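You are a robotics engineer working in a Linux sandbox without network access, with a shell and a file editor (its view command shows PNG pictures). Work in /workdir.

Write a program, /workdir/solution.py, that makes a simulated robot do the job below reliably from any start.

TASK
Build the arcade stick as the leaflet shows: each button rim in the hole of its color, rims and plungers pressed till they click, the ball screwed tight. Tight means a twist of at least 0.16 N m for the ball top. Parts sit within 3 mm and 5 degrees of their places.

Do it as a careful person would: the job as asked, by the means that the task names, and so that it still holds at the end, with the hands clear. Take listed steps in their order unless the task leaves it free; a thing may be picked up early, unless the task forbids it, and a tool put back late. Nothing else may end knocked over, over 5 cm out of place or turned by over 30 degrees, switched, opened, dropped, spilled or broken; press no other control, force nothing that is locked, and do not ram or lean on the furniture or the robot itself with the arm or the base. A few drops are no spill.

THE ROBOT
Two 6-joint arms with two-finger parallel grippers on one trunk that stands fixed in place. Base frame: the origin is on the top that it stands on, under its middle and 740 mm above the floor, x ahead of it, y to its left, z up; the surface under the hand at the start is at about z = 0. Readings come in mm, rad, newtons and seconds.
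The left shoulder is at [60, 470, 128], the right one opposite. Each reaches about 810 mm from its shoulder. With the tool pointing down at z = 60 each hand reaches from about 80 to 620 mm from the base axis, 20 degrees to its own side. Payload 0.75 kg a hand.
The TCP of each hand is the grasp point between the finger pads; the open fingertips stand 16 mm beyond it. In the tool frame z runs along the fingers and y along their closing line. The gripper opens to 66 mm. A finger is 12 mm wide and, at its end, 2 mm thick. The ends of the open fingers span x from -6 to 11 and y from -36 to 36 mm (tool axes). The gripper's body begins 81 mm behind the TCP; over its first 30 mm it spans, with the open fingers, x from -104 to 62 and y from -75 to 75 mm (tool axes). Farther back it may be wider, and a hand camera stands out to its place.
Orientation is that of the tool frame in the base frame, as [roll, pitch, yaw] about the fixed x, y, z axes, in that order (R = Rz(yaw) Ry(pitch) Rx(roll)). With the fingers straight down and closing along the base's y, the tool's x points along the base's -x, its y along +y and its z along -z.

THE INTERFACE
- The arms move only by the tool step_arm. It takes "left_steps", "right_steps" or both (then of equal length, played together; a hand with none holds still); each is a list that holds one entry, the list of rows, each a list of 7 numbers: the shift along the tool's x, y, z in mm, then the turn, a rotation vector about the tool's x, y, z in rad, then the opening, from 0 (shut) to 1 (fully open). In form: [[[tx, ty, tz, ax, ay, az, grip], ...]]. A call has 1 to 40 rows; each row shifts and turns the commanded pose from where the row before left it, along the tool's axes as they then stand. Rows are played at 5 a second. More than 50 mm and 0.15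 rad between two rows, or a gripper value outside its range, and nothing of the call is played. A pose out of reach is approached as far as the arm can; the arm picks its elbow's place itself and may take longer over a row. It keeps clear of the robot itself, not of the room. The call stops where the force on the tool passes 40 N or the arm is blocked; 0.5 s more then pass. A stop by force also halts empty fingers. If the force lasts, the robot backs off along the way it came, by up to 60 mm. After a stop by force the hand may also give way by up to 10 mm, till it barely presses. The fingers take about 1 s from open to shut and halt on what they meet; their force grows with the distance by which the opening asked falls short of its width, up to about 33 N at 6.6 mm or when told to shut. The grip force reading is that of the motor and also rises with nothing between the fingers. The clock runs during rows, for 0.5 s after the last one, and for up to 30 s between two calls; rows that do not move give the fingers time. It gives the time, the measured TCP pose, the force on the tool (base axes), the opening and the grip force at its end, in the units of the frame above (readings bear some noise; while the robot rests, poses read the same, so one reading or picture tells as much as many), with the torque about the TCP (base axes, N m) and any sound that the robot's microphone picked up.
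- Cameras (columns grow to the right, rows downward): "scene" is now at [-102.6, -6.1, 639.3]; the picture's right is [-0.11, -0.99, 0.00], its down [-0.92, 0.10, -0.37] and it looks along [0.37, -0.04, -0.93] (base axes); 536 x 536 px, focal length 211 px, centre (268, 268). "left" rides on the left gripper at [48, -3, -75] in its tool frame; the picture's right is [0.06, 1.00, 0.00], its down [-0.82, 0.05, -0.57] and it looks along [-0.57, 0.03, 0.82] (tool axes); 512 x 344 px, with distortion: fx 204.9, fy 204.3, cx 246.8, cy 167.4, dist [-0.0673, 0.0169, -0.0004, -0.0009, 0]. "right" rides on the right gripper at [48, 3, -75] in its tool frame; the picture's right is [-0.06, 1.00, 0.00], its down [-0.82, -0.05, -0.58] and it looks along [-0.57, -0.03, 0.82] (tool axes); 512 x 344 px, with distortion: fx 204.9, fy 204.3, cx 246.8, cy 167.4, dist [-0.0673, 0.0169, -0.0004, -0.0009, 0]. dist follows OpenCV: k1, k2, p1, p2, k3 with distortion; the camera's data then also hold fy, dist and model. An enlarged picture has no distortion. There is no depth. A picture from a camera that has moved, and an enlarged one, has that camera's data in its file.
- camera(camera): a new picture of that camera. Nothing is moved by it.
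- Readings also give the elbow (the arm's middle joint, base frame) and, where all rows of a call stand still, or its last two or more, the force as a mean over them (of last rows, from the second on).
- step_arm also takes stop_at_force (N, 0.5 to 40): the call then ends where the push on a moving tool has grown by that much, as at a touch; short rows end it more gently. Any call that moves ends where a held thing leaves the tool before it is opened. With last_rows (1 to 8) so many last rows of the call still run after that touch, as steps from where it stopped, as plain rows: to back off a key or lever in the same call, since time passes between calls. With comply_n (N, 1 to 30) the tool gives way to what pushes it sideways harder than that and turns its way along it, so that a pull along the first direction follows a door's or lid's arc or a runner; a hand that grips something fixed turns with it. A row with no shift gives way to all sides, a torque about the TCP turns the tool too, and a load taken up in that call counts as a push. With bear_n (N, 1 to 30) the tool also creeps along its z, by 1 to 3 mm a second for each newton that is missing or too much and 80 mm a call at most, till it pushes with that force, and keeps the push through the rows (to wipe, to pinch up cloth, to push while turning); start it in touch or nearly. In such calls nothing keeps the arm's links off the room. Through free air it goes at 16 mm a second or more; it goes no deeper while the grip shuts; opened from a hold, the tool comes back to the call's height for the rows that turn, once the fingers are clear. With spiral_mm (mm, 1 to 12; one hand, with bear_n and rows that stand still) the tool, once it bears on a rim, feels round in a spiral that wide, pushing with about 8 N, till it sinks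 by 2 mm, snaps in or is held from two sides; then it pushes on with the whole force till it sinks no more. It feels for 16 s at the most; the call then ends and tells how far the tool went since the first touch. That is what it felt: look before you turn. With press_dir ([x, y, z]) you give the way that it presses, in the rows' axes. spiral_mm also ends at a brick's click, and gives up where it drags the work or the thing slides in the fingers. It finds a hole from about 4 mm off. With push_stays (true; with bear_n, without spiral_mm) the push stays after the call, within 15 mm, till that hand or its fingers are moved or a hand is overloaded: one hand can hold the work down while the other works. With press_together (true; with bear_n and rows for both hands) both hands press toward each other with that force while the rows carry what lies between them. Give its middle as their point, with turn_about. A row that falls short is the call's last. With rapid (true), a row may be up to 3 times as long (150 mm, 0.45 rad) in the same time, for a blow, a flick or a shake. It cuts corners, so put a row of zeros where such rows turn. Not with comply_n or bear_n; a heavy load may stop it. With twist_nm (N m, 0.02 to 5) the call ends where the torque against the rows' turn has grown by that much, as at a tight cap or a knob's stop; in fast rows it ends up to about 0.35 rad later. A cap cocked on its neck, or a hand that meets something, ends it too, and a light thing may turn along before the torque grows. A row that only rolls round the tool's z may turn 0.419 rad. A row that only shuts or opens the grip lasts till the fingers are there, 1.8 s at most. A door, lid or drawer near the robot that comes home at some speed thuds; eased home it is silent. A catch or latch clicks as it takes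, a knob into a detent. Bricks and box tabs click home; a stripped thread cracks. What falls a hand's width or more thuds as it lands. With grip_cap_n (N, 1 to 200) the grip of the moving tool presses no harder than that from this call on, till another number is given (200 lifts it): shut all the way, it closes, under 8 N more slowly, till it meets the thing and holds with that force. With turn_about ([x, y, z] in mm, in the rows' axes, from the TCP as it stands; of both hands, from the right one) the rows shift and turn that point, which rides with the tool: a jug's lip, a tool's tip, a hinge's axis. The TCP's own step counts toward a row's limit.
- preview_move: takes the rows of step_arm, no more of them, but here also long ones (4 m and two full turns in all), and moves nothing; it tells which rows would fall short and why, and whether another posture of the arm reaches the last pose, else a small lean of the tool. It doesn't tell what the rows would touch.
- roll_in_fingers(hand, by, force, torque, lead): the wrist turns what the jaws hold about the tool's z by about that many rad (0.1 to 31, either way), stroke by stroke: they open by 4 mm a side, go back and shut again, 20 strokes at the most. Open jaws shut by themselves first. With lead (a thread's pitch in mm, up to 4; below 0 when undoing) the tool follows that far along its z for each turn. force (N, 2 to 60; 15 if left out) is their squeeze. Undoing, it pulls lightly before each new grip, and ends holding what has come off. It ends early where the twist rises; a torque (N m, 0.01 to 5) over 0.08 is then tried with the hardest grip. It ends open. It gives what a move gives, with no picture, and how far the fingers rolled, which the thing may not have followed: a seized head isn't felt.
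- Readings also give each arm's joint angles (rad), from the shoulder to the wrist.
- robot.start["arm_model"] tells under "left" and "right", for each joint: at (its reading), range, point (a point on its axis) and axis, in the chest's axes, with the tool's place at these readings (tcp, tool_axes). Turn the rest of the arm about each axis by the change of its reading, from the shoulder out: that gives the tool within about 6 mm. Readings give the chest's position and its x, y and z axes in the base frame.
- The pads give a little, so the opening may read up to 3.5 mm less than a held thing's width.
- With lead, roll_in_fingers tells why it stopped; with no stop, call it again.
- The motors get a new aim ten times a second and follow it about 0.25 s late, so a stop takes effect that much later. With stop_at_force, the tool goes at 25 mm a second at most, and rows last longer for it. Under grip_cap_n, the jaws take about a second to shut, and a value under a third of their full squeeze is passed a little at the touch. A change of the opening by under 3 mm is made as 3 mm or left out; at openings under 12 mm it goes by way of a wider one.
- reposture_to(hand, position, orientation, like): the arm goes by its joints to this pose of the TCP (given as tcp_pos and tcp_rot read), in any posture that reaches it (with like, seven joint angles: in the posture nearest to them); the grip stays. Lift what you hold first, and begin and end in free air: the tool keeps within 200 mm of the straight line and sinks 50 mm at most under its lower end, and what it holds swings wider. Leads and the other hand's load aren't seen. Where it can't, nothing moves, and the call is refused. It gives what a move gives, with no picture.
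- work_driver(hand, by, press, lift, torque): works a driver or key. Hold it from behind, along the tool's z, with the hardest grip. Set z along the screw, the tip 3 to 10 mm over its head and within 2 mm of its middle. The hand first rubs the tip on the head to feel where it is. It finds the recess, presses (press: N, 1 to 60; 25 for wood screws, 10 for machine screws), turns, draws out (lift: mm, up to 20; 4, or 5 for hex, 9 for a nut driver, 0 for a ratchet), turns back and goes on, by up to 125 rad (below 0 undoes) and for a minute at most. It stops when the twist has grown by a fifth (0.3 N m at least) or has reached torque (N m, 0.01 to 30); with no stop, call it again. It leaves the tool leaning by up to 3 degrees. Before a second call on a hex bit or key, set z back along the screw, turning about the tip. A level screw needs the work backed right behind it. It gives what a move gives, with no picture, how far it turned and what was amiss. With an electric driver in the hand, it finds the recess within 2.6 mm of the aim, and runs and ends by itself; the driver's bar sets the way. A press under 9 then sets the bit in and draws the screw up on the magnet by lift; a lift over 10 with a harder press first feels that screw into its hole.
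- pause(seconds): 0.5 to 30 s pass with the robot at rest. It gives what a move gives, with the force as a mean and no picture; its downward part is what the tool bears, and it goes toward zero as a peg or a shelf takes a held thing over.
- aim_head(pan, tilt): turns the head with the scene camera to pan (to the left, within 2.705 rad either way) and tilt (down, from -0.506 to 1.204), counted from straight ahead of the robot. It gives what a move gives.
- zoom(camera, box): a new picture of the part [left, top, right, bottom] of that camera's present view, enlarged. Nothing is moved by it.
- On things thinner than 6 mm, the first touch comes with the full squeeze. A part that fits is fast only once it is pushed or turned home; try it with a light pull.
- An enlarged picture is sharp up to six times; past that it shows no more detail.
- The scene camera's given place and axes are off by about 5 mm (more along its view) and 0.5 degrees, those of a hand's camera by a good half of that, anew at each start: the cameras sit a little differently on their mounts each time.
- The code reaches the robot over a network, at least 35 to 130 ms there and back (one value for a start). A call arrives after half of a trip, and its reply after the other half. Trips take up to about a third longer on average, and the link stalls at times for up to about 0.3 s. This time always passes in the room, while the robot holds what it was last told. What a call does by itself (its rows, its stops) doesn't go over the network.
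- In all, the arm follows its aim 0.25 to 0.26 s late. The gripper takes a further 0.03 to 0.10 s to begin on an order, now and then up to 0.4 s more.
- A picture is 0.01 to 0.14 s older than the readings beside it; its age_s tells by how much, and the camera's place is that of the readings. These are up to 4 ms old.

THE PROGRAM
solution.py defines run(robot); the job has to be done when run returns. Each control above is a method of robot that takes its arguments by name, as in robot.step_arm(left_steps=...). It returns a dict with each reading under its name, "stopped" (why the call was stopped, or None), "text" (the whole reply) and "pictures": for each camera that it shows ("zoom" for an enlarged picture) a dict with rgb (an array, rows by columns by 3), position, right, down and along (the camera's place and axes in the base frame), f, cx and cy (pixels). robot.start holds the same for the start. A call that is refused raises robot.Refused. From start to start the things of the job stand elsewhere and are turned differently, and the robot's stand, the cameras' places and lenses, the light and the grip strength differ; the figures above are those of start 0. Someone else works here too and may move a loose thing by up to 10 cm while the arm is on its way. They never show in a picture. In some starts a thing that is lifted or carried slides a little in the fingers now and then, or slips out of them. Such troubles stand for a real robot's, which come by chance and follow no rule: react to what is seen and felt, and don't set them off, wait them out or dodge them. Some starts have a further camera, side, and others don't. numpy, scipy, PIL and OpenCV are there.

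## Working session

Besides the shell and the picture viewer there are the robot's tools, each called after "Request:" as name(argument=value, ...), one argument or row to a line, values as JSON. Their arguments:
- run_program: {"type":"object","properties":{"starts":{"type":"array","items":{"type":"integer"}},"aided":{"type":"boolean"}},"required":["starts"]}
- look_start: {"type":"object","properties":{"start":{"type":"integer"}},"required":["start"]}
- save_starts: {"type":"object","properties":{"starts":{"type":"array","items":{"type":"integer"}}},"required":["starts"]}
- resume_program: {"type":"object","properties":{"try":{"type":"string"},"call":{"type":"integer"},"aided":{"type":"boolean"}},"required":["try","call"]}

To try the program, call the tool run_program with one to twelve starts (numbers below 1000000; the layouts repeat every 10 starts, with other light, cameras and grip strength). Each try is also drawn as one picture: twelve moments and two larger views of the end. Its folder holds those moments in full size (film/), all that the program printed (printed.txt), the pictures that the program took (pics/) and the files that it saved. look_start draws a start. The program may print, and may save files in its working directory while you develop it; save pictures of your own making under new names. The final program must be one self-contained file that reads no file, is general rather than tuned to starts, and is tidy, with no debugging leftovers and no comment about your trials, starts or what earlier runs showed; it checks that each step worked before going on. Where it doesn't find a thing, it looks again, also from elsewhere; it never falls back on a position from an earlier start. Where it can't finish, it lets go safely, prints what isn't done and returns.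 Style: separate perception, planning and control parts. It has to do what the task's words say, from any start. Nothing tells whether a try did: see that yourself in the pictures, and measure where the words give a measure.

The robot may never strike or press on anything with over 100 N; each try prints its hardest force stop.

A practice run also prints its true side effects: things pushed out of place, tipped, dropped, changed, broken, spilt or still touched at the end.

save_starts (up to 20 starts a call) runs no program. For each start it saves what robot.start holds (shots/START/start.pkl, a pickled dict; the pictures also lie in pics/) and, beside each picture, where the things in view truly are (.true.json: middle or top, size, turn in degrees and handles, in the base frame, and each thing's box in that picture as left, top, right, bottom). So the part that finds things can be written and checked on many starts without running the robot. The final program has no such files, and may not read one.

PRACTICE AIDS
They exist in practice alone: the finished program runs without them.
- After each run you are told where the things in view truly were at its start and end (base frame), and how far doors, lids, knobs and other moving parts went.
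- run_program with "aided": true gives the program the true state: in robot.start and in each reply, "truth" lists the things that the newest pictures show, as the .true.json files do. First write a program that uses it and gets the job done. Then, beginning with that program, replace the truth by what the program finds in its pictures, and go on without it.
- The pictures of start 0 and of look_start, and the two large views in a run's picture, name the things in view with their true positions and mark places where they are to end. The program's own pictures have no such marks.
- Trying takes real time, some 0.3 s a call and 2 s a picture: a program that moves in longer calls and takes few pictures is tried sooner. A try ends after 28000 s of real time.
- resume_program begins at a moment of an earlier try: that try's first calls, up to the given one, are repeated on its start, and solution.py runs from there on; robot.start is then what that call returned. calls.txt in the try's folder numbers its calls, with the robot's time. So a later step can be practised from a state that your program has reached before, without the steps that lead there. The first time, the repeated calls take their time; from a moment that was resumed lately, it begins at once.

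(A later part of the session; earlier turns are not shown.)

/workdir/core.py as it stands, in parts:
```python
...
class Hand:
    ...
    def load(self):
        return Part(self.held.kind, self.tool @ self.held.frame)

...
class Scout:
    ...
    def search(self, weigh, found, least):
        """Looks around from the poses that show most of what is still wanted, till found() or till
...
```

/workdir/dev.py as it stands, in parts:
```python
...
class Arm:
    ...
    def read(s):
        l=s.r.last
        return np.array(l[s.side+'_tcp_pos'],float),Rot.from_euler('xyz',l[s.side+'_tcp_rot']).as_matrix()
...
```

Request:
run_program(
  starts=[103,104,105,106,107,108,109,110,111,112],
)

```text
start 103: the program ran to its end; ended at 1561 s after 1250 calls; force stops 1, the hardest at 40 N; side effects: none; picture: runs/029_start103/film.png
truly, at the start (base frame, mm): arcade stick case middle [183.0, -55.0, 47.0], turned -83.0 degrees; dust cover middle [385.0, -288.0, 15.0], turned -93.0 degrees; shaft sleeve middle [419.0, -432.0, 7.0], turned 91.0 degrees; red button rim middle [332.0, 137.0, 12.0], turned 157.0 degrees; yellow button rim middle [269.0, 244.0, 12.0], turned -54.0 degrees; green button rim middle [194.0, 243.0, 12.0], turned 173.0 degrees; blue button rim middle [119.0, 190.0, 12.0], turned -152.0 degrees; orange button rim middle [296.0, 428.0, 12.0], turned 82.0 degrees; purple button rim middle [267.0, 325.0, 12.0], turned -32.0 degrees; pink button rim middle [419.0, 220.0, 12.0], turned 168.0 degrees; teal button rim middle [336.0, 59.0, 12.0], turned -83.0 degrees; white plunger middle [218.0, -336.0, 11.0], turned 119.0 degrees; white plunger middle [253.0, -285.0, 11.0], turned 75.0 degrees; white plunger middle [322.0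, -258.0, 11.0], turned 79.0 degrees; white plunger middle [452.0, -392.0, 11.0], turned 30.0 degrees; white plunger middle [333.0, -78.0, 11.0], turned -93.0 degrees
truly, at the end (base frame, mm): arcade stick case middle [180.0, -114.0, 47.0], turned -82.0 degrees; dust cover middle [148.0, -25.0, 54.0], turned -45.0 degrees; shaft sleeve middle [148.0, -26.0, 69.0], turned -154.0 degrees; red button rim middle [178.0, -102.0, 48.0], turned -171.0 degrees; yellow button rim middle [195.0, -148.0, 48.0], turned -130.0 degrees; green button rim middle [197.0, -196.0, 48.0], turned -68.0 degrees; blue button rim middle [128.0, -104.0, 48.0], turned -102.0 degrees; orange button rim middle [144.0, -151.0, 48.0], turned -64.0 degrees; purple button rim middle [147.0, -199.0, 48.0], turned -4.0 degrees; pink button rim middle [249.0, -177.0, 48.0], turned -175.0 degrees; teal button rim middle [255.0, -221.0, 48.0], turned -80.0 degrees; white plunger middle [144.0, -151.0, 56.0], turned 159.0 degrees; white plunger middle [147.0, -199.0, 56.0], turned 105.0 degrees; white plunger middle [197.0, -196.0, 56.0], turned 108.0 degrees; white plunger middle [195.0, -148.0, 56.0], turned 90.0 degrees; white plunger middle [178.0, -102.0, 56.0], turned -76.0 degrees

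start 104: the program ran to its end; ended at 1905 s after 1644 calls; force stops 8, the hardest at 42 N; side effects: none; picture: runs/029_start104/film.png
truly, at the start (base frame, mm): arcade stick case middle [255.0, -50.0, 47.0], turned -90.0 degrees; dust cover middle [367.0, -284.0, 15.0], turned -87.0 degrees; shaft sleeve middle [424.0, -156.0, 14.0], turned -61.0 degrees; red button rim middle [64.0, 322.0, 12.0], turned 175.0 degrees; yellow button rim middle [219.0, 239.0, 12.0], turned -109.0 degrees; green button rim middle [258.0, 164.0, 12.0], turned -162.0 degrees; blue button rim middle [217.0, 316.0, 12.0], turned -125.0 degrees; orange button rim middle [328.0, 249.0, 12.0], turned 76.0 degrees; purple button rim middle [129.0, 316.0, 12.0], turned 70.0 degrees; pink button rim middle [26.0, 220.0, 12.0], turned -73.0 degrees; teal button rim middle [137.0, 249.0, 12.0], turned -86.0 degrees; white plunger middle [36.0, -164.0, 11.0], turned 46.0 degrees; white plunger middle [300.0, -264.0, 11.0], turned -1.0 degrees; white plunger middle [265.0, -329.0, 11.0], turned -63.0 degrees; white plunger middle [102.0, -237.0, 11.0], turned 28.0 degrees; white plunger middle [377.0, -208.0, 11.0], turned 122.0 degrees
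truly, at the end (base frame, mm): arcade stick case middle [255.0, -50.0, 47.0], turned -90.0 degrees; dust cover middle [235.0, 42.0, 54.0], turned -74.0 degrees; shaft sleeve middle [235.0, 41.0, 70.0], turned 13.0 degrees; red button rim middle [255.0, -38.0, 48.0], turned -4.0 degrees; yellow button rim middle [265.0, -86.0, 48.0], turned -168.0 degrees; green button rim middle [261.0, -134.0, 48.0], turned -84.0 degrees; blue button rim middle [205.0, -34.0, 48.0], turned -64.0 degrees; orange button rim middle [215.0, -82.0, 48.0], turned 0.0 degrees; purple button rim middle [211.0, -130.0, 48.0], turned -60.0 degrees; pink button rim middle [315.0, -122.0, 48.0], turned -131.0 degrees; teal button rim middle [315.0, -166.0, 48.0], turned 8.0 degrees; white plunger middle [205.0, -34.0, 56.0], turned 32.0 degrees; white plunger middle [265.0, -86.0, 56.0], turned 10.0 degrees; white plunger middle [211.0, -130.0, 56.0], turned -34.0 degrees; white plunger middle [215.0, -82.0, 56.0], turned 12.0 degrees; white plunger middle [261.0, -134.0, 56.0], turned 135.0 degrees

start 105: the program ran to its end; ended at 3063 s after 1443 calls; force stops 0; side effects: none; picture: runs/029_start105/film.png
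truly, at the start (base frame, mm): arcade stick case middle [325.0, -8.0, 47.0], turned -91.0 degrees; dust cover middle [398.0, -237.0, 15.0], turned -90.0 degrees; shaft sleeve middle [347.0, -268.0, 14.0], turned 177.0 degrees; red button rim middle [184.0, 3.0, 12.0], turned -44.0 degrees; yellow button rim middle [104.0, 202.0, 12.0], turned -166.0 degrees; green button rim middle [369.0, 240.0, 12.0], turned 55.0 degrees; blue button rim middle [214.0, 410.0, 12.0], turned 84.0 degrees; orange button rim middle [459.0, 293.0, 12.0], turned -37.0 degrees; purple button rim middle [451.0, 421.0, 12.0], turned -123.0 degrees; pink button rim middle [231.0, 317.0, 12.0], turned 85.0 degrees; teal button rim middle [164.0, 184.0, 12.0], turned 156.0 degrees; white plunger middle [340.0, -455.0, 11.0], turned 5.0 degrees; white plunger middle [542.0, -276.0, 11.0], turned 47.0 degrees; white plunger middle [78.0, -51.0, 11.0], turned -15.0 degrees; white plunger middle [245.0, -240.0, 11.0], turned 35.0 degrees; white plunger middle [411.0, -471.0, 11.0], turned -126.0 degrees
truly, at the end (base frame, mm): arcade stick case middle [344.0, 38.0, 47.0], turned -88.0 degrees; dust cover middle [398.0, -237.0, 15.0], turned -90.0 degrees; shaft sleeve middle [347.0, -268.0, 14.0], turned 177.0 degrees; red button rim middle [184.0, 3.0, 12.0], turned -44.0 degrees; yellow button rim middle [356.0, 2.0, 48.0], turned -77.0 degrees; green button rim middle [354.0, -46.0, 48.0], turned 150.0 degrees; blue button rim middle [214.0, 410.0, 12.0], turned 84.0 degrees; orange button rim middle [459.0, 293.0, 12.0], turned -37.0 degrees; purple button rim middle [451.0, 421.0, 12.0], turned -123.0 degrees; pink button rim middle [407.0, -32.0, 48.0], turned -168.0 degrees;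 teal button rim middle [409.0, -76.0, 48.0], turned -130.0 degrees; white plunger middle [340.0, -455.0, 11.0], turned 5.0 degrees; white plunger middle [542.0, -276.0, 11.0], turned 47.0 degrees; white plunger middle [78.0, -51.0, 11.0], turned -15.0 degrees; white plunger middle [245.0, -240.0, 11.0], turned 35.0 degrees; white plunger middle [411.0, -471.0, 11.0], turned -126.0 degrees

start 106: the program ran to its end; ended at 1787 s after 1289 calls; force stops 1, the hardest at 40 N; side effects: none; picture: runs/029_start106/film.png
truly, at the start (base frame, mm): arcade stick case middle [341.0, 9.0, 47.0], turned -1.0 degrees; dust cover middle [420.0, -244.0, 15.0], turned -98.0 degrees; shaft sleeve middle [299.0, -402.0, 14.0], turned -11.0 degrees; red button rim middle [461.0, 273.0, 12.0], turned -141.0 degrees; yellow button rim middle [251.0, 161.0, 12.0], turned 136.0 degrees; green button rim middle [427.0, 146.0, 12.0], turned 74.0 degrees; blue button rim middle [238.0, 299.0, 12.0], turned 63.0 degrees; orange button rim middle [477.0, 390.0, 12.0], turned -19.0 degrees; purple button rim middle [154.0, 237.0, 12.0], turned 87.0 degrees; pink button rim middle [302.0, 275.0, 12.0], turned -131.0 degrees; teal button rim middle [174.0, 326.0, 12.0], turned 125.0 degrees; white plunger middle [277.0, -172.0, 11.0], turned -54.0 degrees; white plunger middle [589.0, -363.0, 11.0], turned -162.0 degrees; white plunger middle [134.0, -117.0, 11.0], turned 176.0 degrees; white plunger middle [220.0, -256.0, 11.0], turned -161.0 degrees; white plunger middle [143.0, 56.0, 11.0], turned -179.0 degrees
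truly, at the end (base frame, mm): arcade stick case middle [338.0, 14.0, 47.0], turned -3.0 degrees; dust cover middle [246.0, -1.0, 54.0], turned 27.0 degrees; shaft sleeve middle [245.0, -2.0, 69.0], turned -90.0 degrees; red button rim middle [326.0, 14.0, 48.0], turned -35.0 degrees; yellow button rim middle [374.0, 22.0, 48.0], turned 90.0 degrees; green button rim middle [422.0, 15.0, 48.0], turned 109.0 degrees; blue button rim middle [320.0, -35.0, 48.0], turned -14.0 degrees; orange button rim middle [368.0, -28.0, 48.0], turned -94.0 degrees; purple button rim middle [416.0, -34.0, 48.0], turned -166.0 degrees; pink button rim middle [413.0, 70.0, 48.0], turned -24.0 degrees; white plunger middle [326.0, 14.0, 56.0], turned -144.0 degrees; white plunger middle [320.0, -35.0, 56.0], turned -119.0 degrees; white plunger middle [368.0, -28.0, 56.0], turned -171.0 degrees; white plunger middle [374.0, 22.0, 56.0], turned -123.0 degrees; white plunger middle [422.0, 15.0, 56.0], turned -137.0 degrees; white plunger middle [416.0, -34.0, 56.0], turned -84.0 degrees

start 107: the program ran to its end; ended at 2680 s after 1353 calls; force stops 0; side effects: none; picture: runs/029_start107/film.png
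truly, at the start (base frame, mm): arcade stick case middle [280.0, 0.0, 47.0], turned -97.0 degrees; dust cover middle [432.0, -224.0, 15.0], turned -99.0 degrees; shaft sleeve middle [525.0, -288.0, 14.0], turned 21.0 degrees; red button rim middle [154.0, 226.0, 12.0], turned -145.0 degrees; yellow button rim middle [426.0, 266.0, 12.0], turned 106.0 degrees; green button rim middle [264.0, 286.0, 12.0], turned 37.0 degrees; blue button rim middle [366.0, 247.0, 12.0], turned -67.0 degrees; orange button rim middle [406.0, 408.0, 12.0], turned 101.0 degrees; purple button rim middle [554.0, 268.0, 12.0], turned 74.0 degrees; pink button rim middle [429.0, -18.0, 12.0], turned -63.0 degrees; teal button rim middle [456.0, 166.0, 12.0], turned -89.0 degrees; white plunger middle [87.0, -105.0, 11.0], turned 1.0 degrees; white plunger middle [157.0, -242.0, 11.0], turned -80.0 degrees; white plunger middle [130.0, -80.0, 11.0], turned 168.0 degrees; white plunger middle [307.0, -227.0, 11.0], turned -131.0 degrees; white plunger middle [275.0, -351.0, 11.0], turned -81.0 degrees
truly, at the end (base frame, mm): arcade stick case middle [280.0, 0.0, 47.0], turned -97.0 degrees; dust cover middle [432.0, -224.0, 15.0], turned -99.0 degrees; red button rim middle [154.0, 226.0, 12.0], turned -145.0 degrees; yellow button rim middle [285.0, -37.0, 48.0], turned 48.0 degrees; green button rim middle [275.0, -84.0, 48.0], turned 130.0 degrees; blue button rim middle [366.0, 247.0, 12.0], turned -67.0 degrees; orange button rim middle [406.0, 408.0, 12.0], turned 101.0 degrees; purple button rim middle [554.0, 268.0, 12.0], turned 74.0 degrees; pink button rim middle [330.0, -79.0, 48.0], turned -53.0 degrees; teal button rim middle [325.0, -122.0, 48.0], turned -110.0 degrees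; white plunger middle [87.0, -105.0, 11.0], turned 1.0 degrees; white plunger middle [157.0, -242.0, 11.0], turned -80.0 degrees; white plunger middle [130.0, -80.0, 11.0], turned 168.0 degrees; white plunger middle [307.0, -227.0, 11.0], turned -131.0 degrees; white plunger middle [275.0, -351.0, 11.0], turned -81.0 degrees; white plunger middle [238.0, -305.0, 11.0], turned -96.0 degrees

start 108: the program ran to its end; ended at 1185 s after 770 calls; force stops 0; side effects: none; picture: runs/029_start108/film.png
truly, at the start (base frame, mm): arcade stick case middle [312.0, -10.0, 47.0], turned 87.0 degrees; dust cover middle [459.0, -180.0, 15.0], turned -92.0 degrees; shaft sleeve middle [150.0, -104.0, 14.0], turned -169.0 degrees; red button rim middle [470.0, 196.0, 12.0], turned -3.0 degrees; yellow button rim middle [132.0, 20.0, 12.0], turned -59.0 degrees; green button rim middle [164.0, 278.0, 12.0], turned -8.0 degrees; blue button rim middle [392.0, 380.0, 12.0], turned 130.0 degrees; orange button rim middle [263.0, 410.0, 12.0], turned 166.0 degrees; purple button rim middle [312.0, 285.0, 12.0], turned 113.0 degrees; pink button rim middle [241.0, 232.0, 12.0], turned -158.0 degrees; teal button rim middle [311.0, 208.0, 12.0], turned 16.0 degrees; white plunger middle [264.0, -244.0, 11.0], turned -18.0 degrees; white plunger middle [525.0, -349.0, 11.0], turned 126.0 degrees; white plunger middle [98.0, -224.0, 11.0], turned 62.0 degrees; white plunger middle [159.0, -42.0, 11.0], turned -178.0 degrees; white plunger middle [454.0, 96.0, 11.0], turned -8.0 degrees
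truly, at the end (base frame, mm): arcade stick case middle [312.0, -10.0, 47.0], turned 87.0 degrees; dust cover middle [459.0, -180.0, 15.0], turned -92.0 degrees; shaft sleeve middle [150.0, -104.0, 14.0], turned -169.0 degrees; red button rim middle [311.0, -22.0, 48.0], turned -25.0 degrees; yellow button rim middle [304.0, 26.0, 48.0], turned 17.0 degrees; green button rim middle [310.0, 74.0, 48.0], turned -7.0 degrees; blue button rim middle [361.0, -28.0, 48.0], turned 50.0 degrees; orange button rim middle [353.0, 20.0, 48.0], turned -103.0 degrees; purple button rim middle [360.0, 68.0, 48.0], turned -163.0 degrees; pink button rim middle [255.0, 65.0, 48.0], turned -158.0 degrees; teal button rim middle [257.0, 109.0, 48.0], turned 3.0 degrees; white plunger middle [264.0, -244.0, 11.0], turned -18.0 degrees; white plunger middle [525.0, -349.0, 11.0], turned 126.0 degrees; white plunger middle [98.0, -224.0, 11.0], turned 62.0 degrees; white plunger middle [159.0, -42.0, 11.0], turned -178.0 degrees; white plunger middle [454.0, 96.0, 11.0], turned -8.0 degrees

start 109: the program ran to its end; ended at 764 s after 570 calls; force stops 1, the hardest at 40 N; side effects: none; picture: runs/029_start109/film.png
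truly, at the start (base frame, mm): arcade stick case middle [289.0, 3.0, 47.0], turned -95.0 degrees; dust cover middle [418.0, -226.0, 15.0], turned -86.0 degrees; shaft sleeve middle [375.0, -432.0, 14.0], turned -16.0 degrees; red button rim middle [443.0, 26.0, 12.0], turned 119.0 degrees; yellow button rim middle [152.0, 322.0, 12.0], turned -125.0 degrees; green button rim middle [231.0, 250.0, 12.0], turned 89.0 degrees; blue button rim middle [89.0, 168.0, 12.0], turned 101.0 degrees; orange button rim middle [343.0, 313.0, 12.0], turned 6.0 degrees; purple button rim middle [157.0, 211.0, 12.0], turned -79.0 degrees; pink button rim middle [485.0, 397.0, 12.0], turned 4.0 degrees; teal button rim middle [424.0, -48.0, 12.0], turned 0.0 degrees; white plunger middle [266.0, -409.0, 11.0], turned 142.0 degrees; white plunger middle [101.0, -76.0, 11.0], turned 98.0 degrees; white plunger middle [475.0, -150.0, 11.0], turned 28.0 degrees; white plunger middle [57.0, -112.0, 11.0], turned -78.0 degrees; white plunger middle [427.0, -158.0, 11.0], turned 149.0 degrees
truly, at the end (base frame, mm): arcade stick case middle [289.0, 3.0, 47.0], turned -95.0 degrees; dust cover middle [418.0, -226.0, 15.0], turned -86.0 degrees; shaft sleeve middle [375.0, -432.0, 14.0], turned -16.0 degrees; red button rim middle [290.0, 15.0, 48.0], turned 89.0 degrees; yellow button rim middle [295.0, -34.0, 48.0], turned 23.0 degrees; green button rim middle [287.0, -81.0, 48.0], turned 170.0 degrees; blue button rim middle [240.0, 24.0, 48.0], turned 151.0 degrees; orange button rim middle [246.0, -25.0, 48.0], turned -41.0 degrees; purple button rim middle [237.0, -72.0, 48.0], turned -3.0 degrees; pink button rim middle [342.0, -74.0, 48.0], turned -87.0 degrees; teal button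 rim middle [338.0, -118.0, 48.0], turned -1.0 degrees; white plunger middle [266.0, -409.0, 11.0], turned 142.0 degrees; white plunger middle [101.0, -76.0, 11.0], turned 98.0 degrees; white plunger middle [475.0, -150.0, 11.0], turned 28.0 degrees; white plunger middle [57.0, -112.0, 11.0], turned -78.0 degrees; white plunger middle [427.0, -158.0, 11.0], turned 149.0 degrees

start 110: the program ran to its end; ended at 2837 s after 1459 calls; force stops 0; side effects: none; picture: runs/029_start110/film.png
truly, at the start (base frame, mm): arcade stick case middle [208.0, -60.0, 47.0], turned -89.0 degrees; dust cover middle [370.0, -267.0, 15.0], turned -86.0 degrees; shaft sleeve middle [303.0, -456.0, 14.0], turned -64.0 degrees; red button rim middle [253.0, 263.0, 12.0], turned -81.0 degrees; yellow button rim middle [11.0, 285.0, 12.0], turned 122.0 degrees; green button rim middle [316.0, 261.0, 12.0], turned -148.0 degrees; blue button rim middle [327.0, 137.0, 12.0], turned -165.0 degrees; orange button rim middle [491.0, 220.0, 12.0], turned 63.0 degrees; purple button rim middle [71.0, 165.0, 12.0], turned -130.0 degrees; pink button rim middle [414.0, -49.0, 12.0], turned 152.0 degrees; teal button rim middle [401.0, 266.0, 12.0], turned 40.0 degrees; white plunger middle [55.0, -240.0, 11.0], turned -169.0 degrees; white plunger middle [402.0, -175.0, 11.0], turned -86.0 degrees; white plunger middle [6.0, -124.0, 11.0], turned -115.0 degrees; white plunger middle [257.0, -325.0, 11.0], turned 109.0 degrees; white plunger middle [433.0, -456.0, 11.0], turned 101.0 degrees
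truly, at the end (base frame, mm): arcade stick case middle [208.0, -60.0, 47.0], turned -89.0 degrees; dust cover middle [370.0, -267.0, 15.0], turned -86.0 degrees; shaft sleeve middle [303.0, -456.0, 14.0], turned -64.0 degrees; red button rim middle [253.0, 263.0, 12.0], turned -81.0 degrees; yellow button rim middle [219.0, -95.0, 48.0], turned -5.0 degrees; green button rim middle [216.0, -143.0, 48.0], turned -55.0 degrees; blue button rim middle [327.0, 137.0, 12.0], turned -165.0 degrees; orange button rim middle [491.0, 220.0, 12.0], turned 63.0 degrees; purple button rim middle [71.0, 165.0, 12.0], turned -130.0 degrees; pink button rim middle [270.0, -130.0, 48.0], turned 168.0 degrees; teal button rim middle [271.0, -174.0, 48.0], turned 25.0 degrees; white plunger middle [55.0, -240.0, 11.0], turned -169.0 degrees; white plunger middle [402.0, -175.0, 11.0], turned -86.0 degrees; white plunger middle [6.0, -124.0, 11.0], turned -115.0 degrees; white plunger middle [257.0, -325.0, 11.0], turned 109.0 degrees; white plunger middle [433.0, -456.0, 11.0], turned 101.0 degrees

start 111: the program ran to its end; ended at 1714 s after 1563 calls; force stops 4, the hardest at 40 N; side effects: none; picture: runs/029_start111/film.png
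truly, at the start (base frame, mm): arcade stick case middle [266.0, 38.0, 47.0], turned -153.0 degrees; dust cover middle [382.0, -157.0, 15.0], turned -90.0 degrees; shaft sleeve middle [122.0, -137.0, 14.0], turned -7.0 degrees; red button rim middle [39.0, 306.0, 12.0], turned 122.0 degrees; yellow button rim middle [317.0, 407.0, 12.0], turned 5.0 degrees; green button rim middle [325.0, 347.0, 12.0], turned -160.0 degrees; blue button rim middle [205.0, 245.0, 12.0], turned 155.0 degrees; orange button rim middle [247.0, 339.0, 12.0], turned 71.0 degrees; purple button rim middle [128.0, 263.0, 12.0], turned -92.0 degrees; pink button rim middle [165.0, 361.0, 12.0], turned 72.0 degrees; teal button rim middle [285.0, 254.0, 12.0], turned 3.0 degrees; white plunger middle [445.0, -376.0, 11.0], turned 60.0 degrees; white plunger middle [584.0, -210.0, 11.0], turned 163.0 degrees; white plunger middle [289.0, -296.0, 11.0], turned 146.0 degrees; white plunger middle [263.0, -388.0, 11.0], turned 166.0 degrees; white plunger middle [467.0, -197.0, 11.0], turned -44.0 degrees
truly, at the end (base frame, mm): arcade stick case middle [267.0, 38.0, 47.0], turned -153.0 degrees; dust cover middle [340.0, 97.0, 54.0], turned -138.0 degrees; shaft sleeve middle [340.0, 98.0, 70.0], turned 32.0 degrees; red button rim middle [277.0, 43.0, 48.0], turned -117.0 degrees; yellow button rim middle [239.0, 13.0, 48.0], turned 63.0 degrees; green button rim middle [194.0, -5.0, 48.0], turned 157.0 degrees; blue button rim middle [258.0, 90.0, 48.0], turned 138.0 degrees; orange button rim middle [220.0, 59.0, 48.0], turned 41.0 degrees; purple button rim middle [175.0, 41.0, 48.0], turned -124.0 degrees; pink button rim middle [229.0, -48.0, 48.0], turned -136.0 degrees; teal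 button rim middle [190.0, -68.0, 48.0], turned 78.0 degrees; white plunger middle [194.0, -5.0, 56.0], turned 132.0 degrees; white plunger middle [258.0, 90.0, 56.0], turned -154.0 degrees; white plunger middle [277.0, 43.0, 56.0], turned 110.0 degrees; white plunger middle [239.0, 13.0, 56.0], turned 89.0 degrees; white plunger middle [220.0, 59.0, 56.0], turned -46.0 degrees

start 112: the program ran to its end; ended at 2779 s after 1358 calls; force stops 0; side effects: none; picture: runs/029_start112/film.png
truly, at the start (base frame, mm): arcade stick case middle [286.0, 12.0, 47.0], turned -92.0 degrees; dust cover middle [459.0, -138.0, 15.0], turned -93.0 degrees; shaft sleeve middle [166.0, -385.0, 14.0], turned -162.0 degrees; red button rim middle [373.0, 288.0, 12.0], turned 66.0 degrees; yellow button rim middle [407.0, 209.0, 12.0], turned -19.0 degrees; green button rim middle [375.0, 467.0, 12.0], turned 33.0 degrees; blue button rim middle [307.0, 270.0, 12.0], turned 63.0 degrees; orange button rim middle [435.0, 44.0, 12.0], turned 56.0 degrees; purple button rim middle [148.0, 284.0, 12.0], turned -35.0 degrees; pink button rim middle [248.0, 231.0, 12.0], turned 70.0 degrees; teal button rim middle [432.0, 143.0, 12.0], turned -161.0 degrees; white plunger middle [142.0, 38.0, 11.0], turned 139.0 degrees; white plunger middle [306.0, -279.0, 11.0], turned 179.0 degrees; white plunger middle [359.0, -454.0, 11.0], turned 9.0 degrees; white plunger middle [524.0, -304.0, 11.0], turned -149.0 degrees; white plunger middle [85.0, -155.0, 11.0], turned -38.0 degrees
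truly, at the end (base frame, mm): arcade stick case middle [286.0, 12.0, 47.0], turned -92.0 degrees; dust cover middle [459.0, -138.0, 15.0], turned -93.0 degrees; shaft sleeve middle [166.0, -385.0, 14.0], turned -162.0 degrees; red button rim middle [373.0, 288.0, 12.0], turned 66.0 degrees; yellow button rim middle [294.0, -24.0, 48.0], turned -79.0 degrees; green button rim middle [289.0, -72.0, 48.0], turned 171.0 degrees; blue button rim middle [307.0, 270.0, 12.0], turned 63.0 degrees; orange button rim middle [435.0, 44.0, 12.0], turned 56.0 degrees; purple button rim middle [148.0, 284.0, 12.0], turned -35.0 degrees; pink button rim middle [343.0, -62.0, 48.0], turned 21.0 degrees; teal button rim middle [341.0, -106.0, 48.0], turned -131.0 degrees; white plunger middle [142.0, 38.0, 11.0], turned 139.0 degrees; white plunger middle [306.0, -279.0, 11.0], turned 179.0 degrees; white plunger middle [359.0, -454.0, 11.0], turned 9.0 degrees; white plunger middle [524.0, -304.0, 11.0], turned -149.0 degrees; white plunger middle [85.0, -155.0, 11.0], turned -38.0 degrees
```

```bash
cd /workdir && cat > summ.py <<'EOF'
import sys,re,glob,os
dirs=[x for a in sys.argv[1:] for x in sorted(glob.glob(f'/workdir/runs/{a}*'))]
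for d in dirs:
    L=open(f'{d}/out.txt').read().split('\n')
    out=[]; done=0; n=0; stop=False
    for l in L:
        m=re.search(r'\[(\d+)\]',l[:12])
        if m: n=int(m.group(1))
        if l.endswith(': done'): done+=1; continue
        if l.startswith('Stopped'): stop=True; out.append((done,n,l[:80])); continue
        if stop and l.startswith('  ') and not l.startswith(('  [','   [')): continue
        if l.startswith('== '):
            if 'via' in l: out.append((done,n,'via '+l.split('from')[0].split(' ',3)[3]))
            continue
        if l.startswith(('SAVED',' [','   [','   held','  cal','MISSING []')) or re.match(r'\s+\[\d+\] (identify|case|see_|PLACED|camera)',l) or 'heard: snap' in l and 'stopped' not in l or 'torque grew' in l or not l: continue
        l=re.sub(r'^\s*\[\d+\] ','',l); l=re.sub(r'step_arm: stopped in row \d+ ','',l); l=re.sub(r'\(the readings are from.*','',l)
        out.append((done,n,l[:130]))
    print('=====',os.path.basename(d),'done',done)
    last=None;k=0
    for dn,n,l in out+[(0,0,None)]:
        if l==last: k+=1; continue
        if k: print('      x',k+1)
        k=0; last=l
        if l: print(f'({dn}) [{n}]',l)
EOF
python3 summ.py 029 | head -150
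```

```text
===== 029_start103 done 19
(0) [14] step_arm:  left hand out of reach, approached as far as the arm can: row 7 (row 7: the arm is stretched; short by 7.0 mm and 0.087
(5) [430] (right hand): the force on the tool passed its limit at 40 N 
(9) [579] via black plunger in the pink rim 
(9) [582] black plunger in the pink rim: the black plunger is not where it was
(9) [590] via black plunger in the pink rim 
(17) [975] sleeve on the shaft: the case is not where it was
(18) [1026] via ball on the shaft 
(19) [1250] END 1250 1561.0 1825.5003907680511
===== 029_start104 done 18
(8) [489] via black plunger in the teal rim 
(9) [560] via black plunger in the pink rim 
(11) [737] (right hand): the force on the tool passed its limit at 40 N 
      x 2
(18) [973] via ball on the shaft 
(18) [1034] step_arm:  left hand out of reach, approached as far as the arm can: row 1 (row 1: joint 6 at its end (1 is at the shoulder); shor
(18) [1076] step_arm:  left hand out of reach, approached as far as the arm can: row 6 (row 6: joint 6 at its end (1 is at the shoulder); shor
(18) [1087] step_arm:  left hand out of reach, approached as far as the arm can: row 1 (row 1: joint 6 at its end (1 is at the shoulder); shor
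(18) [1129] step_arm:  left hand out of reach, approached as far as the arm can: row 6 (row 6: joint 6 at its end (1 is at the shoulder); shor
(18) [1140] step_arm:  left hand out of reach, approached as far as the arm can: row 1 (row 1: joint 6 at its end (1 is at the shoulder); shor
(18) [1182] step_arm:  left hand out of reach, approached as far as the arm can: row 6 (row 6: joint 6 at its end (1 is at the shoulder); shor
(18) [1193] step_arm:  left hand out of reach, approached as far as the arm can: row 1 (row 1: joint 6 at its end (1 is at the shoulder); shor
(18) [1235] step_arm:  left hand out of reach, approached as far as the arm can: row 6 (row 6: joint 6 at its end (1 is at the shoulder); shor
(18) [1246] step_arm:  left hand out of reach, approached as far as the arm can: row 1 (row 1: joint 6 at its end (1 is at the shoulder); shor
(18) [1288] step_arm:  left hand out of reach, approached as far as the arm can: row 6 (row 6: joint 6 at its end (1 is at the shoulder); shor
(18) [1299] step_arm:  left hand out of reach, approached as far as the arm can: row 1 (row 1: joint 6 at its end (1 is at the shoulder); shor
(18) [1341] step_arm:  left hand out of reach, approached as far as the arm can: row 6 (row 6: joint 6 at its end (1 is at the shoulder); shor
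(18) [1352] step_arm:  left hand out of reach, approached as far as the arm can: row 1 (row 1: joint 6 at its end (1 is at the shoulder); shor
(18) [1394] step_arm:  left hand out of reach, approached as far as the arm can: row 6 (row 6: joint 6 at its end (1 is at the shoulder); shor
(18) [1402] ball on the shaft: the ball does not get tight
(18) [1428] (left hand): the force on the tool passed its limit at 42 N 
(18) [1429] ball on the shaft: the ball did not click
(18) [1452] (left hand): the force on the tool passed its limit at 40 N 
(18) [1453] ball on the shaft: the ball did not click
      x 2
(18) [1497] (left hand): the force on the tool passed its limit at 40 N 
(18) [1498] (left hand): the held thing left the tool; the commanded pose is now the measured one stopped in row 4 (left hand): the held thing
(18) [1498] ball on the shaft: the ball did not click
(18) [1522] (left hand): the held thing left the tool; the commanded pose is now the measured one stopped in row 4 (left hand): the held thing
(18) [1522] ball on the shaft: the ball did not click
(18) [1547] (left hand): the held thing left the tool; the commanded pose is now the measured one stopped in row 4 (left hand): the held thing
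(18) [1547] ball on the shaft: the ball did not click
(18) [1569] (left hand): the force on the tool passed its limit at 40 N 
(18) [1570] ball on the shaft: the ball did not click
(18) [1590] (left hand): the force on the tool passed its limit at 40 N 
(18) [1591] ball on the shaft: the ball did not click
(18) [1615] (left hand): the held thing left the tool; the commanded pose is now the measured one stopped in row 4 (left hand): the held thing
(18) [1615] ball on the shaft: the ball did not click
(18) [1639] (left hand): the force on the tool passed its limit at 40 N 
(18) [1640] (left hand): the held thing left the tool; the commanded pose is now the measured one stopped in row 3 (left hand): the held thing
(18) [1640] ball on the shaft: the ball did not click
(18) [1640] Stopped: too many tries.  Not done:
(18) [1644] END 1644 1905.3 2488.7344744205475
===== 029_start105 done 4
(0) [33] step_arm:  right hand out of reach, approached as far as the arm can: row 18 (row 18: the arm is stretched; short by 24.0 mm and 0
(0) [237] MISSING ['red rim']
(4) [492] red rim in its hole: no red rim was found
      x 12
(4) [1438] Stopped: too many tries.  Not done:
(4) [1443] END 1443 3062.8 2475.736938714981
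===== 029_start106 done 19
(8) [545] black plunger in the teal rim: the black plunger is not where it was
(8) [567] black plunger in the teal rim: the case is not where it was
      x 3
(8) [708] (left hand): the force on the tool passed its limit at 40 N 
(8) [709] black plunger in the teal rim: the black plunger did not click
(9) [724] via black plunger in the pink rim 
(9) [751] black plunger in the pink rim: the black plunger is not where it was
(9) [761] via black plunger in the pink rim 
(9) [764] black plunger in the pink rim: the black plunger is not where it was
(9) [772] via black plunger in the pink rim 
(19) [1289] END 1289 1786.9 2041.3084881305695
===== 029_start107 done 4
(0) [198] MISSING ['red rim']
(4) [457] red rim in its hole: no red rim was found
      x 12
(4) [1348] Stopped: too many tries.  Not done:
(4) [1353] END 1353 2680.2 2240.3352258205414
===== 029_start108 done 9
(9) [573] black plunger in the pink rim: the black plunger does not go into its place
(9) [578] step_arm:  heard: thud
(9) [600] black plunger in the pink rim: the black plunger is not where it was
      x 11
(9) [765] Stopped: too many tries.  Not done:
(9) [770] END 770 1185.0 1254.4179894924164
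===== 029_start109 done 9
(1) [227] (left hand): the force on the tool passed its limit at 40 N 
(9) [529] via black plunger in the pink rim 
      x 6
(9) [565] Stopped: too many tries.  Not done:
(9) [570] END 570 764.4 921.349173784256
===== 029_start110 done 4
(0) [199] MISSING ['red rim']
(0) [219] teal rim in its hole: the case is not where it was
(4) [508] red rim in its hole: no red rim was found
      x 12
(4) [1454] Stopped: too many tries.  Not done:
(4) [1459] END 1459 2837.2 2366.659807920456
===== 029_start111 done 18
(18) [888] via ball on the shaft 
(18) [950] step_arm:  left hand out of reach, approached as far as the arm can: row 1 (row 1: joint 6 at its end (1 is at the shoulder); shor
      x 2
(18) [994] step_arm:  left hand out of reach, approached as far as the arm can: row 6 (row 6: joint 6 at its end (1 is at the shoulder); shor
(18) [1003] step_arm:  left hand out of reach, approached as far as the arm can: row 1 (row 1: joint 6 at its end (1 is at the shoulder); shor
      x 2
(18) [1047] step_arm:  left hand out of reach, approached as far as the arm can: row 6 (row 6: joint 6 at its end (1 is at the shoulder); shor
(18) [1056] step_arm:  left hand out of reach, approached as far as the arm can: row 1 (row 1: joint 6 at its end (1 is at the shoulder); shor
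      x 2
(18) [1100] step_arm:  left hand out of reach, approached as far as the arm can: row 6 (row 6: joint 6 at its end (1 is at the shoulder); shor
(18) [1109] step_arm:  left hand out of reach, approached as far as the arm can: row 1 (row 1: joint 6 at its end (1 is at the shoulder); shor
      x 2
(18) [1153] step_arm:  left hand out of reach, approached as far as the arm can: row 5 (row 5: joint 6 at its end (1 is at the shoulder); shor
(18) [1162] step_arm:  left hand out of reach, approached as far as the arm can: row 1 (row 1: joint 6 at its end (1 is at the shoulder); shor
      x 2
(18) [1206] step_arm:  left hand out of reach, approached as far as the arm can: row 6 (row 6: joint 6 at its end (1 is at the shoulder); shor
(18) [1215] step_arm:  left hand out of reach, approached as far as the arm can: row 1 (row 1: joint 6 at its end (1 is at the shoulder); shor
      x 2
(18) [1259] step_arm:  left hand out of reach, approached as far as the arm can: row 5 (row 5: joint 6 at its end (1 is at the shoulder); shor
(18) [1268] step_arm:  left hand out of reach, approached as far as the arm can: row 1 (row 1: joint 6 at its end (1 is at the shoulder); shor
      x 2
(18) [1312] step_arm:  left hand out of reach, approached as far as the arm can: row 6 (row 6: joint 6 at its end (1 is at the shoulder); shor
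(18) [1320] ball on the shaft: the ball does not get tight
(18) [1349] (left hand): the held thing left the tool; the commanded pose is now the measured one stopped in row 4 (left hand): the held thing
(18) [1349] ball on the shaft: the ball did not click
(18) [1373] (left hand): the force on the tool passed its limit at 40 N 
(18) [1374] (left hand): the held thing left the tool; the commanded pose is now the measured one stopped in row 3 (left hand): the held thing
(18) [1374] ball on the shaft: the ball did not click
(18) [1394] (left hand): the force on the tool passed its limit at 40 N 
(18) [1395] ball on the shaft: the ball did not click
(18) [1419] (left hand): the held thing left the tool; the commanded pose is now the measured one stopped in row 4 (left hand): the held thing
(18) [1419] ball on the shaft: the ball did not click
(18) [1443] (left hand): the force on the tool passed its limit at 40 N 
(18) [1444] (left hand): the held thing left the tool; the commanded pose is now the measured one stopped in row 4 (left hand): the held thing
(18) [1444] ball on the shaft: the ball did not click
(18) [1470] (left hand): the held thing left the tool; the commanded pose is now the measured one stopped in row 3 (left hand): the held thing
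(18) [1470] ball on the shaft: the ball did not click
(18) [1490] (left hand): the force on the tool passed its limit at 40 N 
(18) [1491] ball on the shaft: the ball did not click
      x 2
(18) [1537] (left hand): the held thing left the tool; the commanded pose is now the measured one stopped in row 5 (left hand): the held thing
(18) [1537] ball on the shaft: the ball did not click
(18) [1559] (left hand): the held thing left the tool; the commanded pose is now the measured one stopped in row 4 (left hand): the held thing
(18) [1559] ball on the shaft: the ball did not click
(18) [1559] Stopped: too many tries.  Not done:
(18) [1563] END 1563 1714.1 2273.4110913276672
===== 029_start112 done 4
(0) [203] MISSING ['red rim']
(4) [459] red rim in its hole: no red rim was found
      x 12
(4) [1354] Stopped: too many tries.  Not done:
```

```bash
cd /workdir && python3 -c "
import pickle
S=pickle.load(open('shots/0/start.pkl','rb'))
for s in ('left','right'): print(S['arm_model'][s]['range'])"; for s in 105 107 110 112; do echo $s; awk '/MISSING/{exit} /identify (red|orange|pink)/' runs/029_start$s/out.txt | cut -c1-110 | head -24; done
```

```text
[[-3.05433, 3.05433], [-1.81514, 1.22173], [0.0, 0.0], [0.03491, 3.10669], [-3.05433, 3.05433], [-1.8326, 2.19911], [-3.05433, 3.05433]]
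[[-3.05433, 3.05433], [-1.81514, 1.22173], [0.0, 0.0], [0.03491, 3.10669], [-3.05433, 3.05433], [-1.8326, 2.19911], [-3.05433, 3.05433]]
105
  [94] identify red -> sleeve 0.91 [ 348.8 -267.7   13.3] [0. 0. 1.]
  [100] identify orange -> red rim 0.32 [ 188.  -194.1   12.3] [-0.9  0.4  0.2]
  [103] identify red -> ball 0.95 [ 183.  -191.7   14. ] [0. 0. 1.]
  [108] identify orange -> None 0.0 None None
  [109] identify red -> ball 0.88 [187.4   4.1  18.1] [0. 0. 1.]
  [116] identify orange -> orange rim 0.91 [464.  292.6  11.4] [0. 0. 1.]
  [120] identify pink -> pink rim 0.95 [235.5 317.1  12.2] [0. 0. 1.]
107
  [66] identify orange -> red rim 0.46 [ 154.6 -359.1    7.8] [0. 0. 1.]
  [70] identify red -> sleeve 0.98 [ 522.6 -296.2   13. ] [0. 0. 1.]
  [83] identify orange -> orange rim 0.86 [414.5 401.9  12.2] [0. 0. 1.]
  [89] identify red -> ball 0.9 [160.5 222.2  19.4] [0. 0. 1.]
  [93] identify pink -> pink rim 0.86 [431.3 -25.1  12.1] [0. 0. 1.]
  [103] identify red -> ball 0.94 [ 156.7 -357.    15.6] [0. 0. 1.]
110
  [60] identify orange -> None 0.0 None None
  [61] identify orange -> None 0.0 None None
  [63] identify red -> sleeve 0.78 [ 307.8 -454.8   16. ] [0. 0. 1.]
  [64] identify red -> ball 0.98 [ 369.4 -482.6   14.4] [0. 0. 1.]
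  [80] identify orange -> orange rim 0.85 [492.7 222.2  12.7] [0. 0. 1.]
  [81] identify orange -> red rim 0.55 [252.4 261.7   9.3] [0. 0. 1.]
  [87] identify red -> ball 0.96 [252.7 265.6  19.9] [0. 0. 1.]
  [91] identify pink -> pink rim 0.89 [415.6 -43.9  14. ] [0. 0. 1.]
112
  [59] identify orange -> None 0.0 None None
  [64] identify red -> ball 0.98 [ 374.  -363.5   11.9] [0. 0. 1.]
  [78] identify red -> sleeve 0.97 [ 181.  -386.5   14.4] [0. 0. 1.]
  [84] identify pink -> pink rim 0.42 [162.6 281.9  12.7] [ 0.  0. -1.]
  [88] identify red -> ball 0.96 [387.2 286.1  20.2] [0. 0. 1.]
  [98] identify pink -> pink rim 0.92 [262.5 228.7  12.2] [0. 0. 1.]
  [105] identify orange -> orange rim 0.85 [449.7  42.1  11.4] [0. 0. 1.]
```

```bash
cd /workdir && cat tile.py; python3 tile.py a.png 3 0.6 runs/029_start105/v/v0109_id_red.jpg runs/029_start107/v/v0089_id_red.jpg runs/029_start110/v/v0087_id_red.jpg runs/029_start112/v/v0088_id_red.jpg runs/029_start112/v/v0064_id_red.jpg runs/029_start110/v/v0063_id_red.jpg
```

```text
import sys,cv2,numpy as np,glob
# usage: tile.py out cols scale files...
out=sys.argv[1]; cols=int(sys.argv[2]); sc=float(sys.argv[3]); fs=sys.argv[4:]
ims=[]
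for f in fs:
    im=cv2.imread(f); im=cv2.resize(im,None,fx=sc,fy=sc,interpolation=cv2.INTER_AREA if sc<1 else cv2.INTER_CUBIC)
    cv2.putText(im,f.split('/')[-1][:-4],(3,14),0,0.45,(0,255,0),1); ims.append(im)
h=max(i.shape[0] for i in ims); w=max(i.shape[1] for i in ims)
rows=(len(ims)+cols-1)//cols
M=np.zeros((rows*h,cols*w,3),np.uint8)
for k,i in enumerate(ims): M[k//cols*h:k//cols*h+i.shape[0],k%cols*w:k%cols*w+i.shape[1]]=i
cv2.imwrite(out,M)
```

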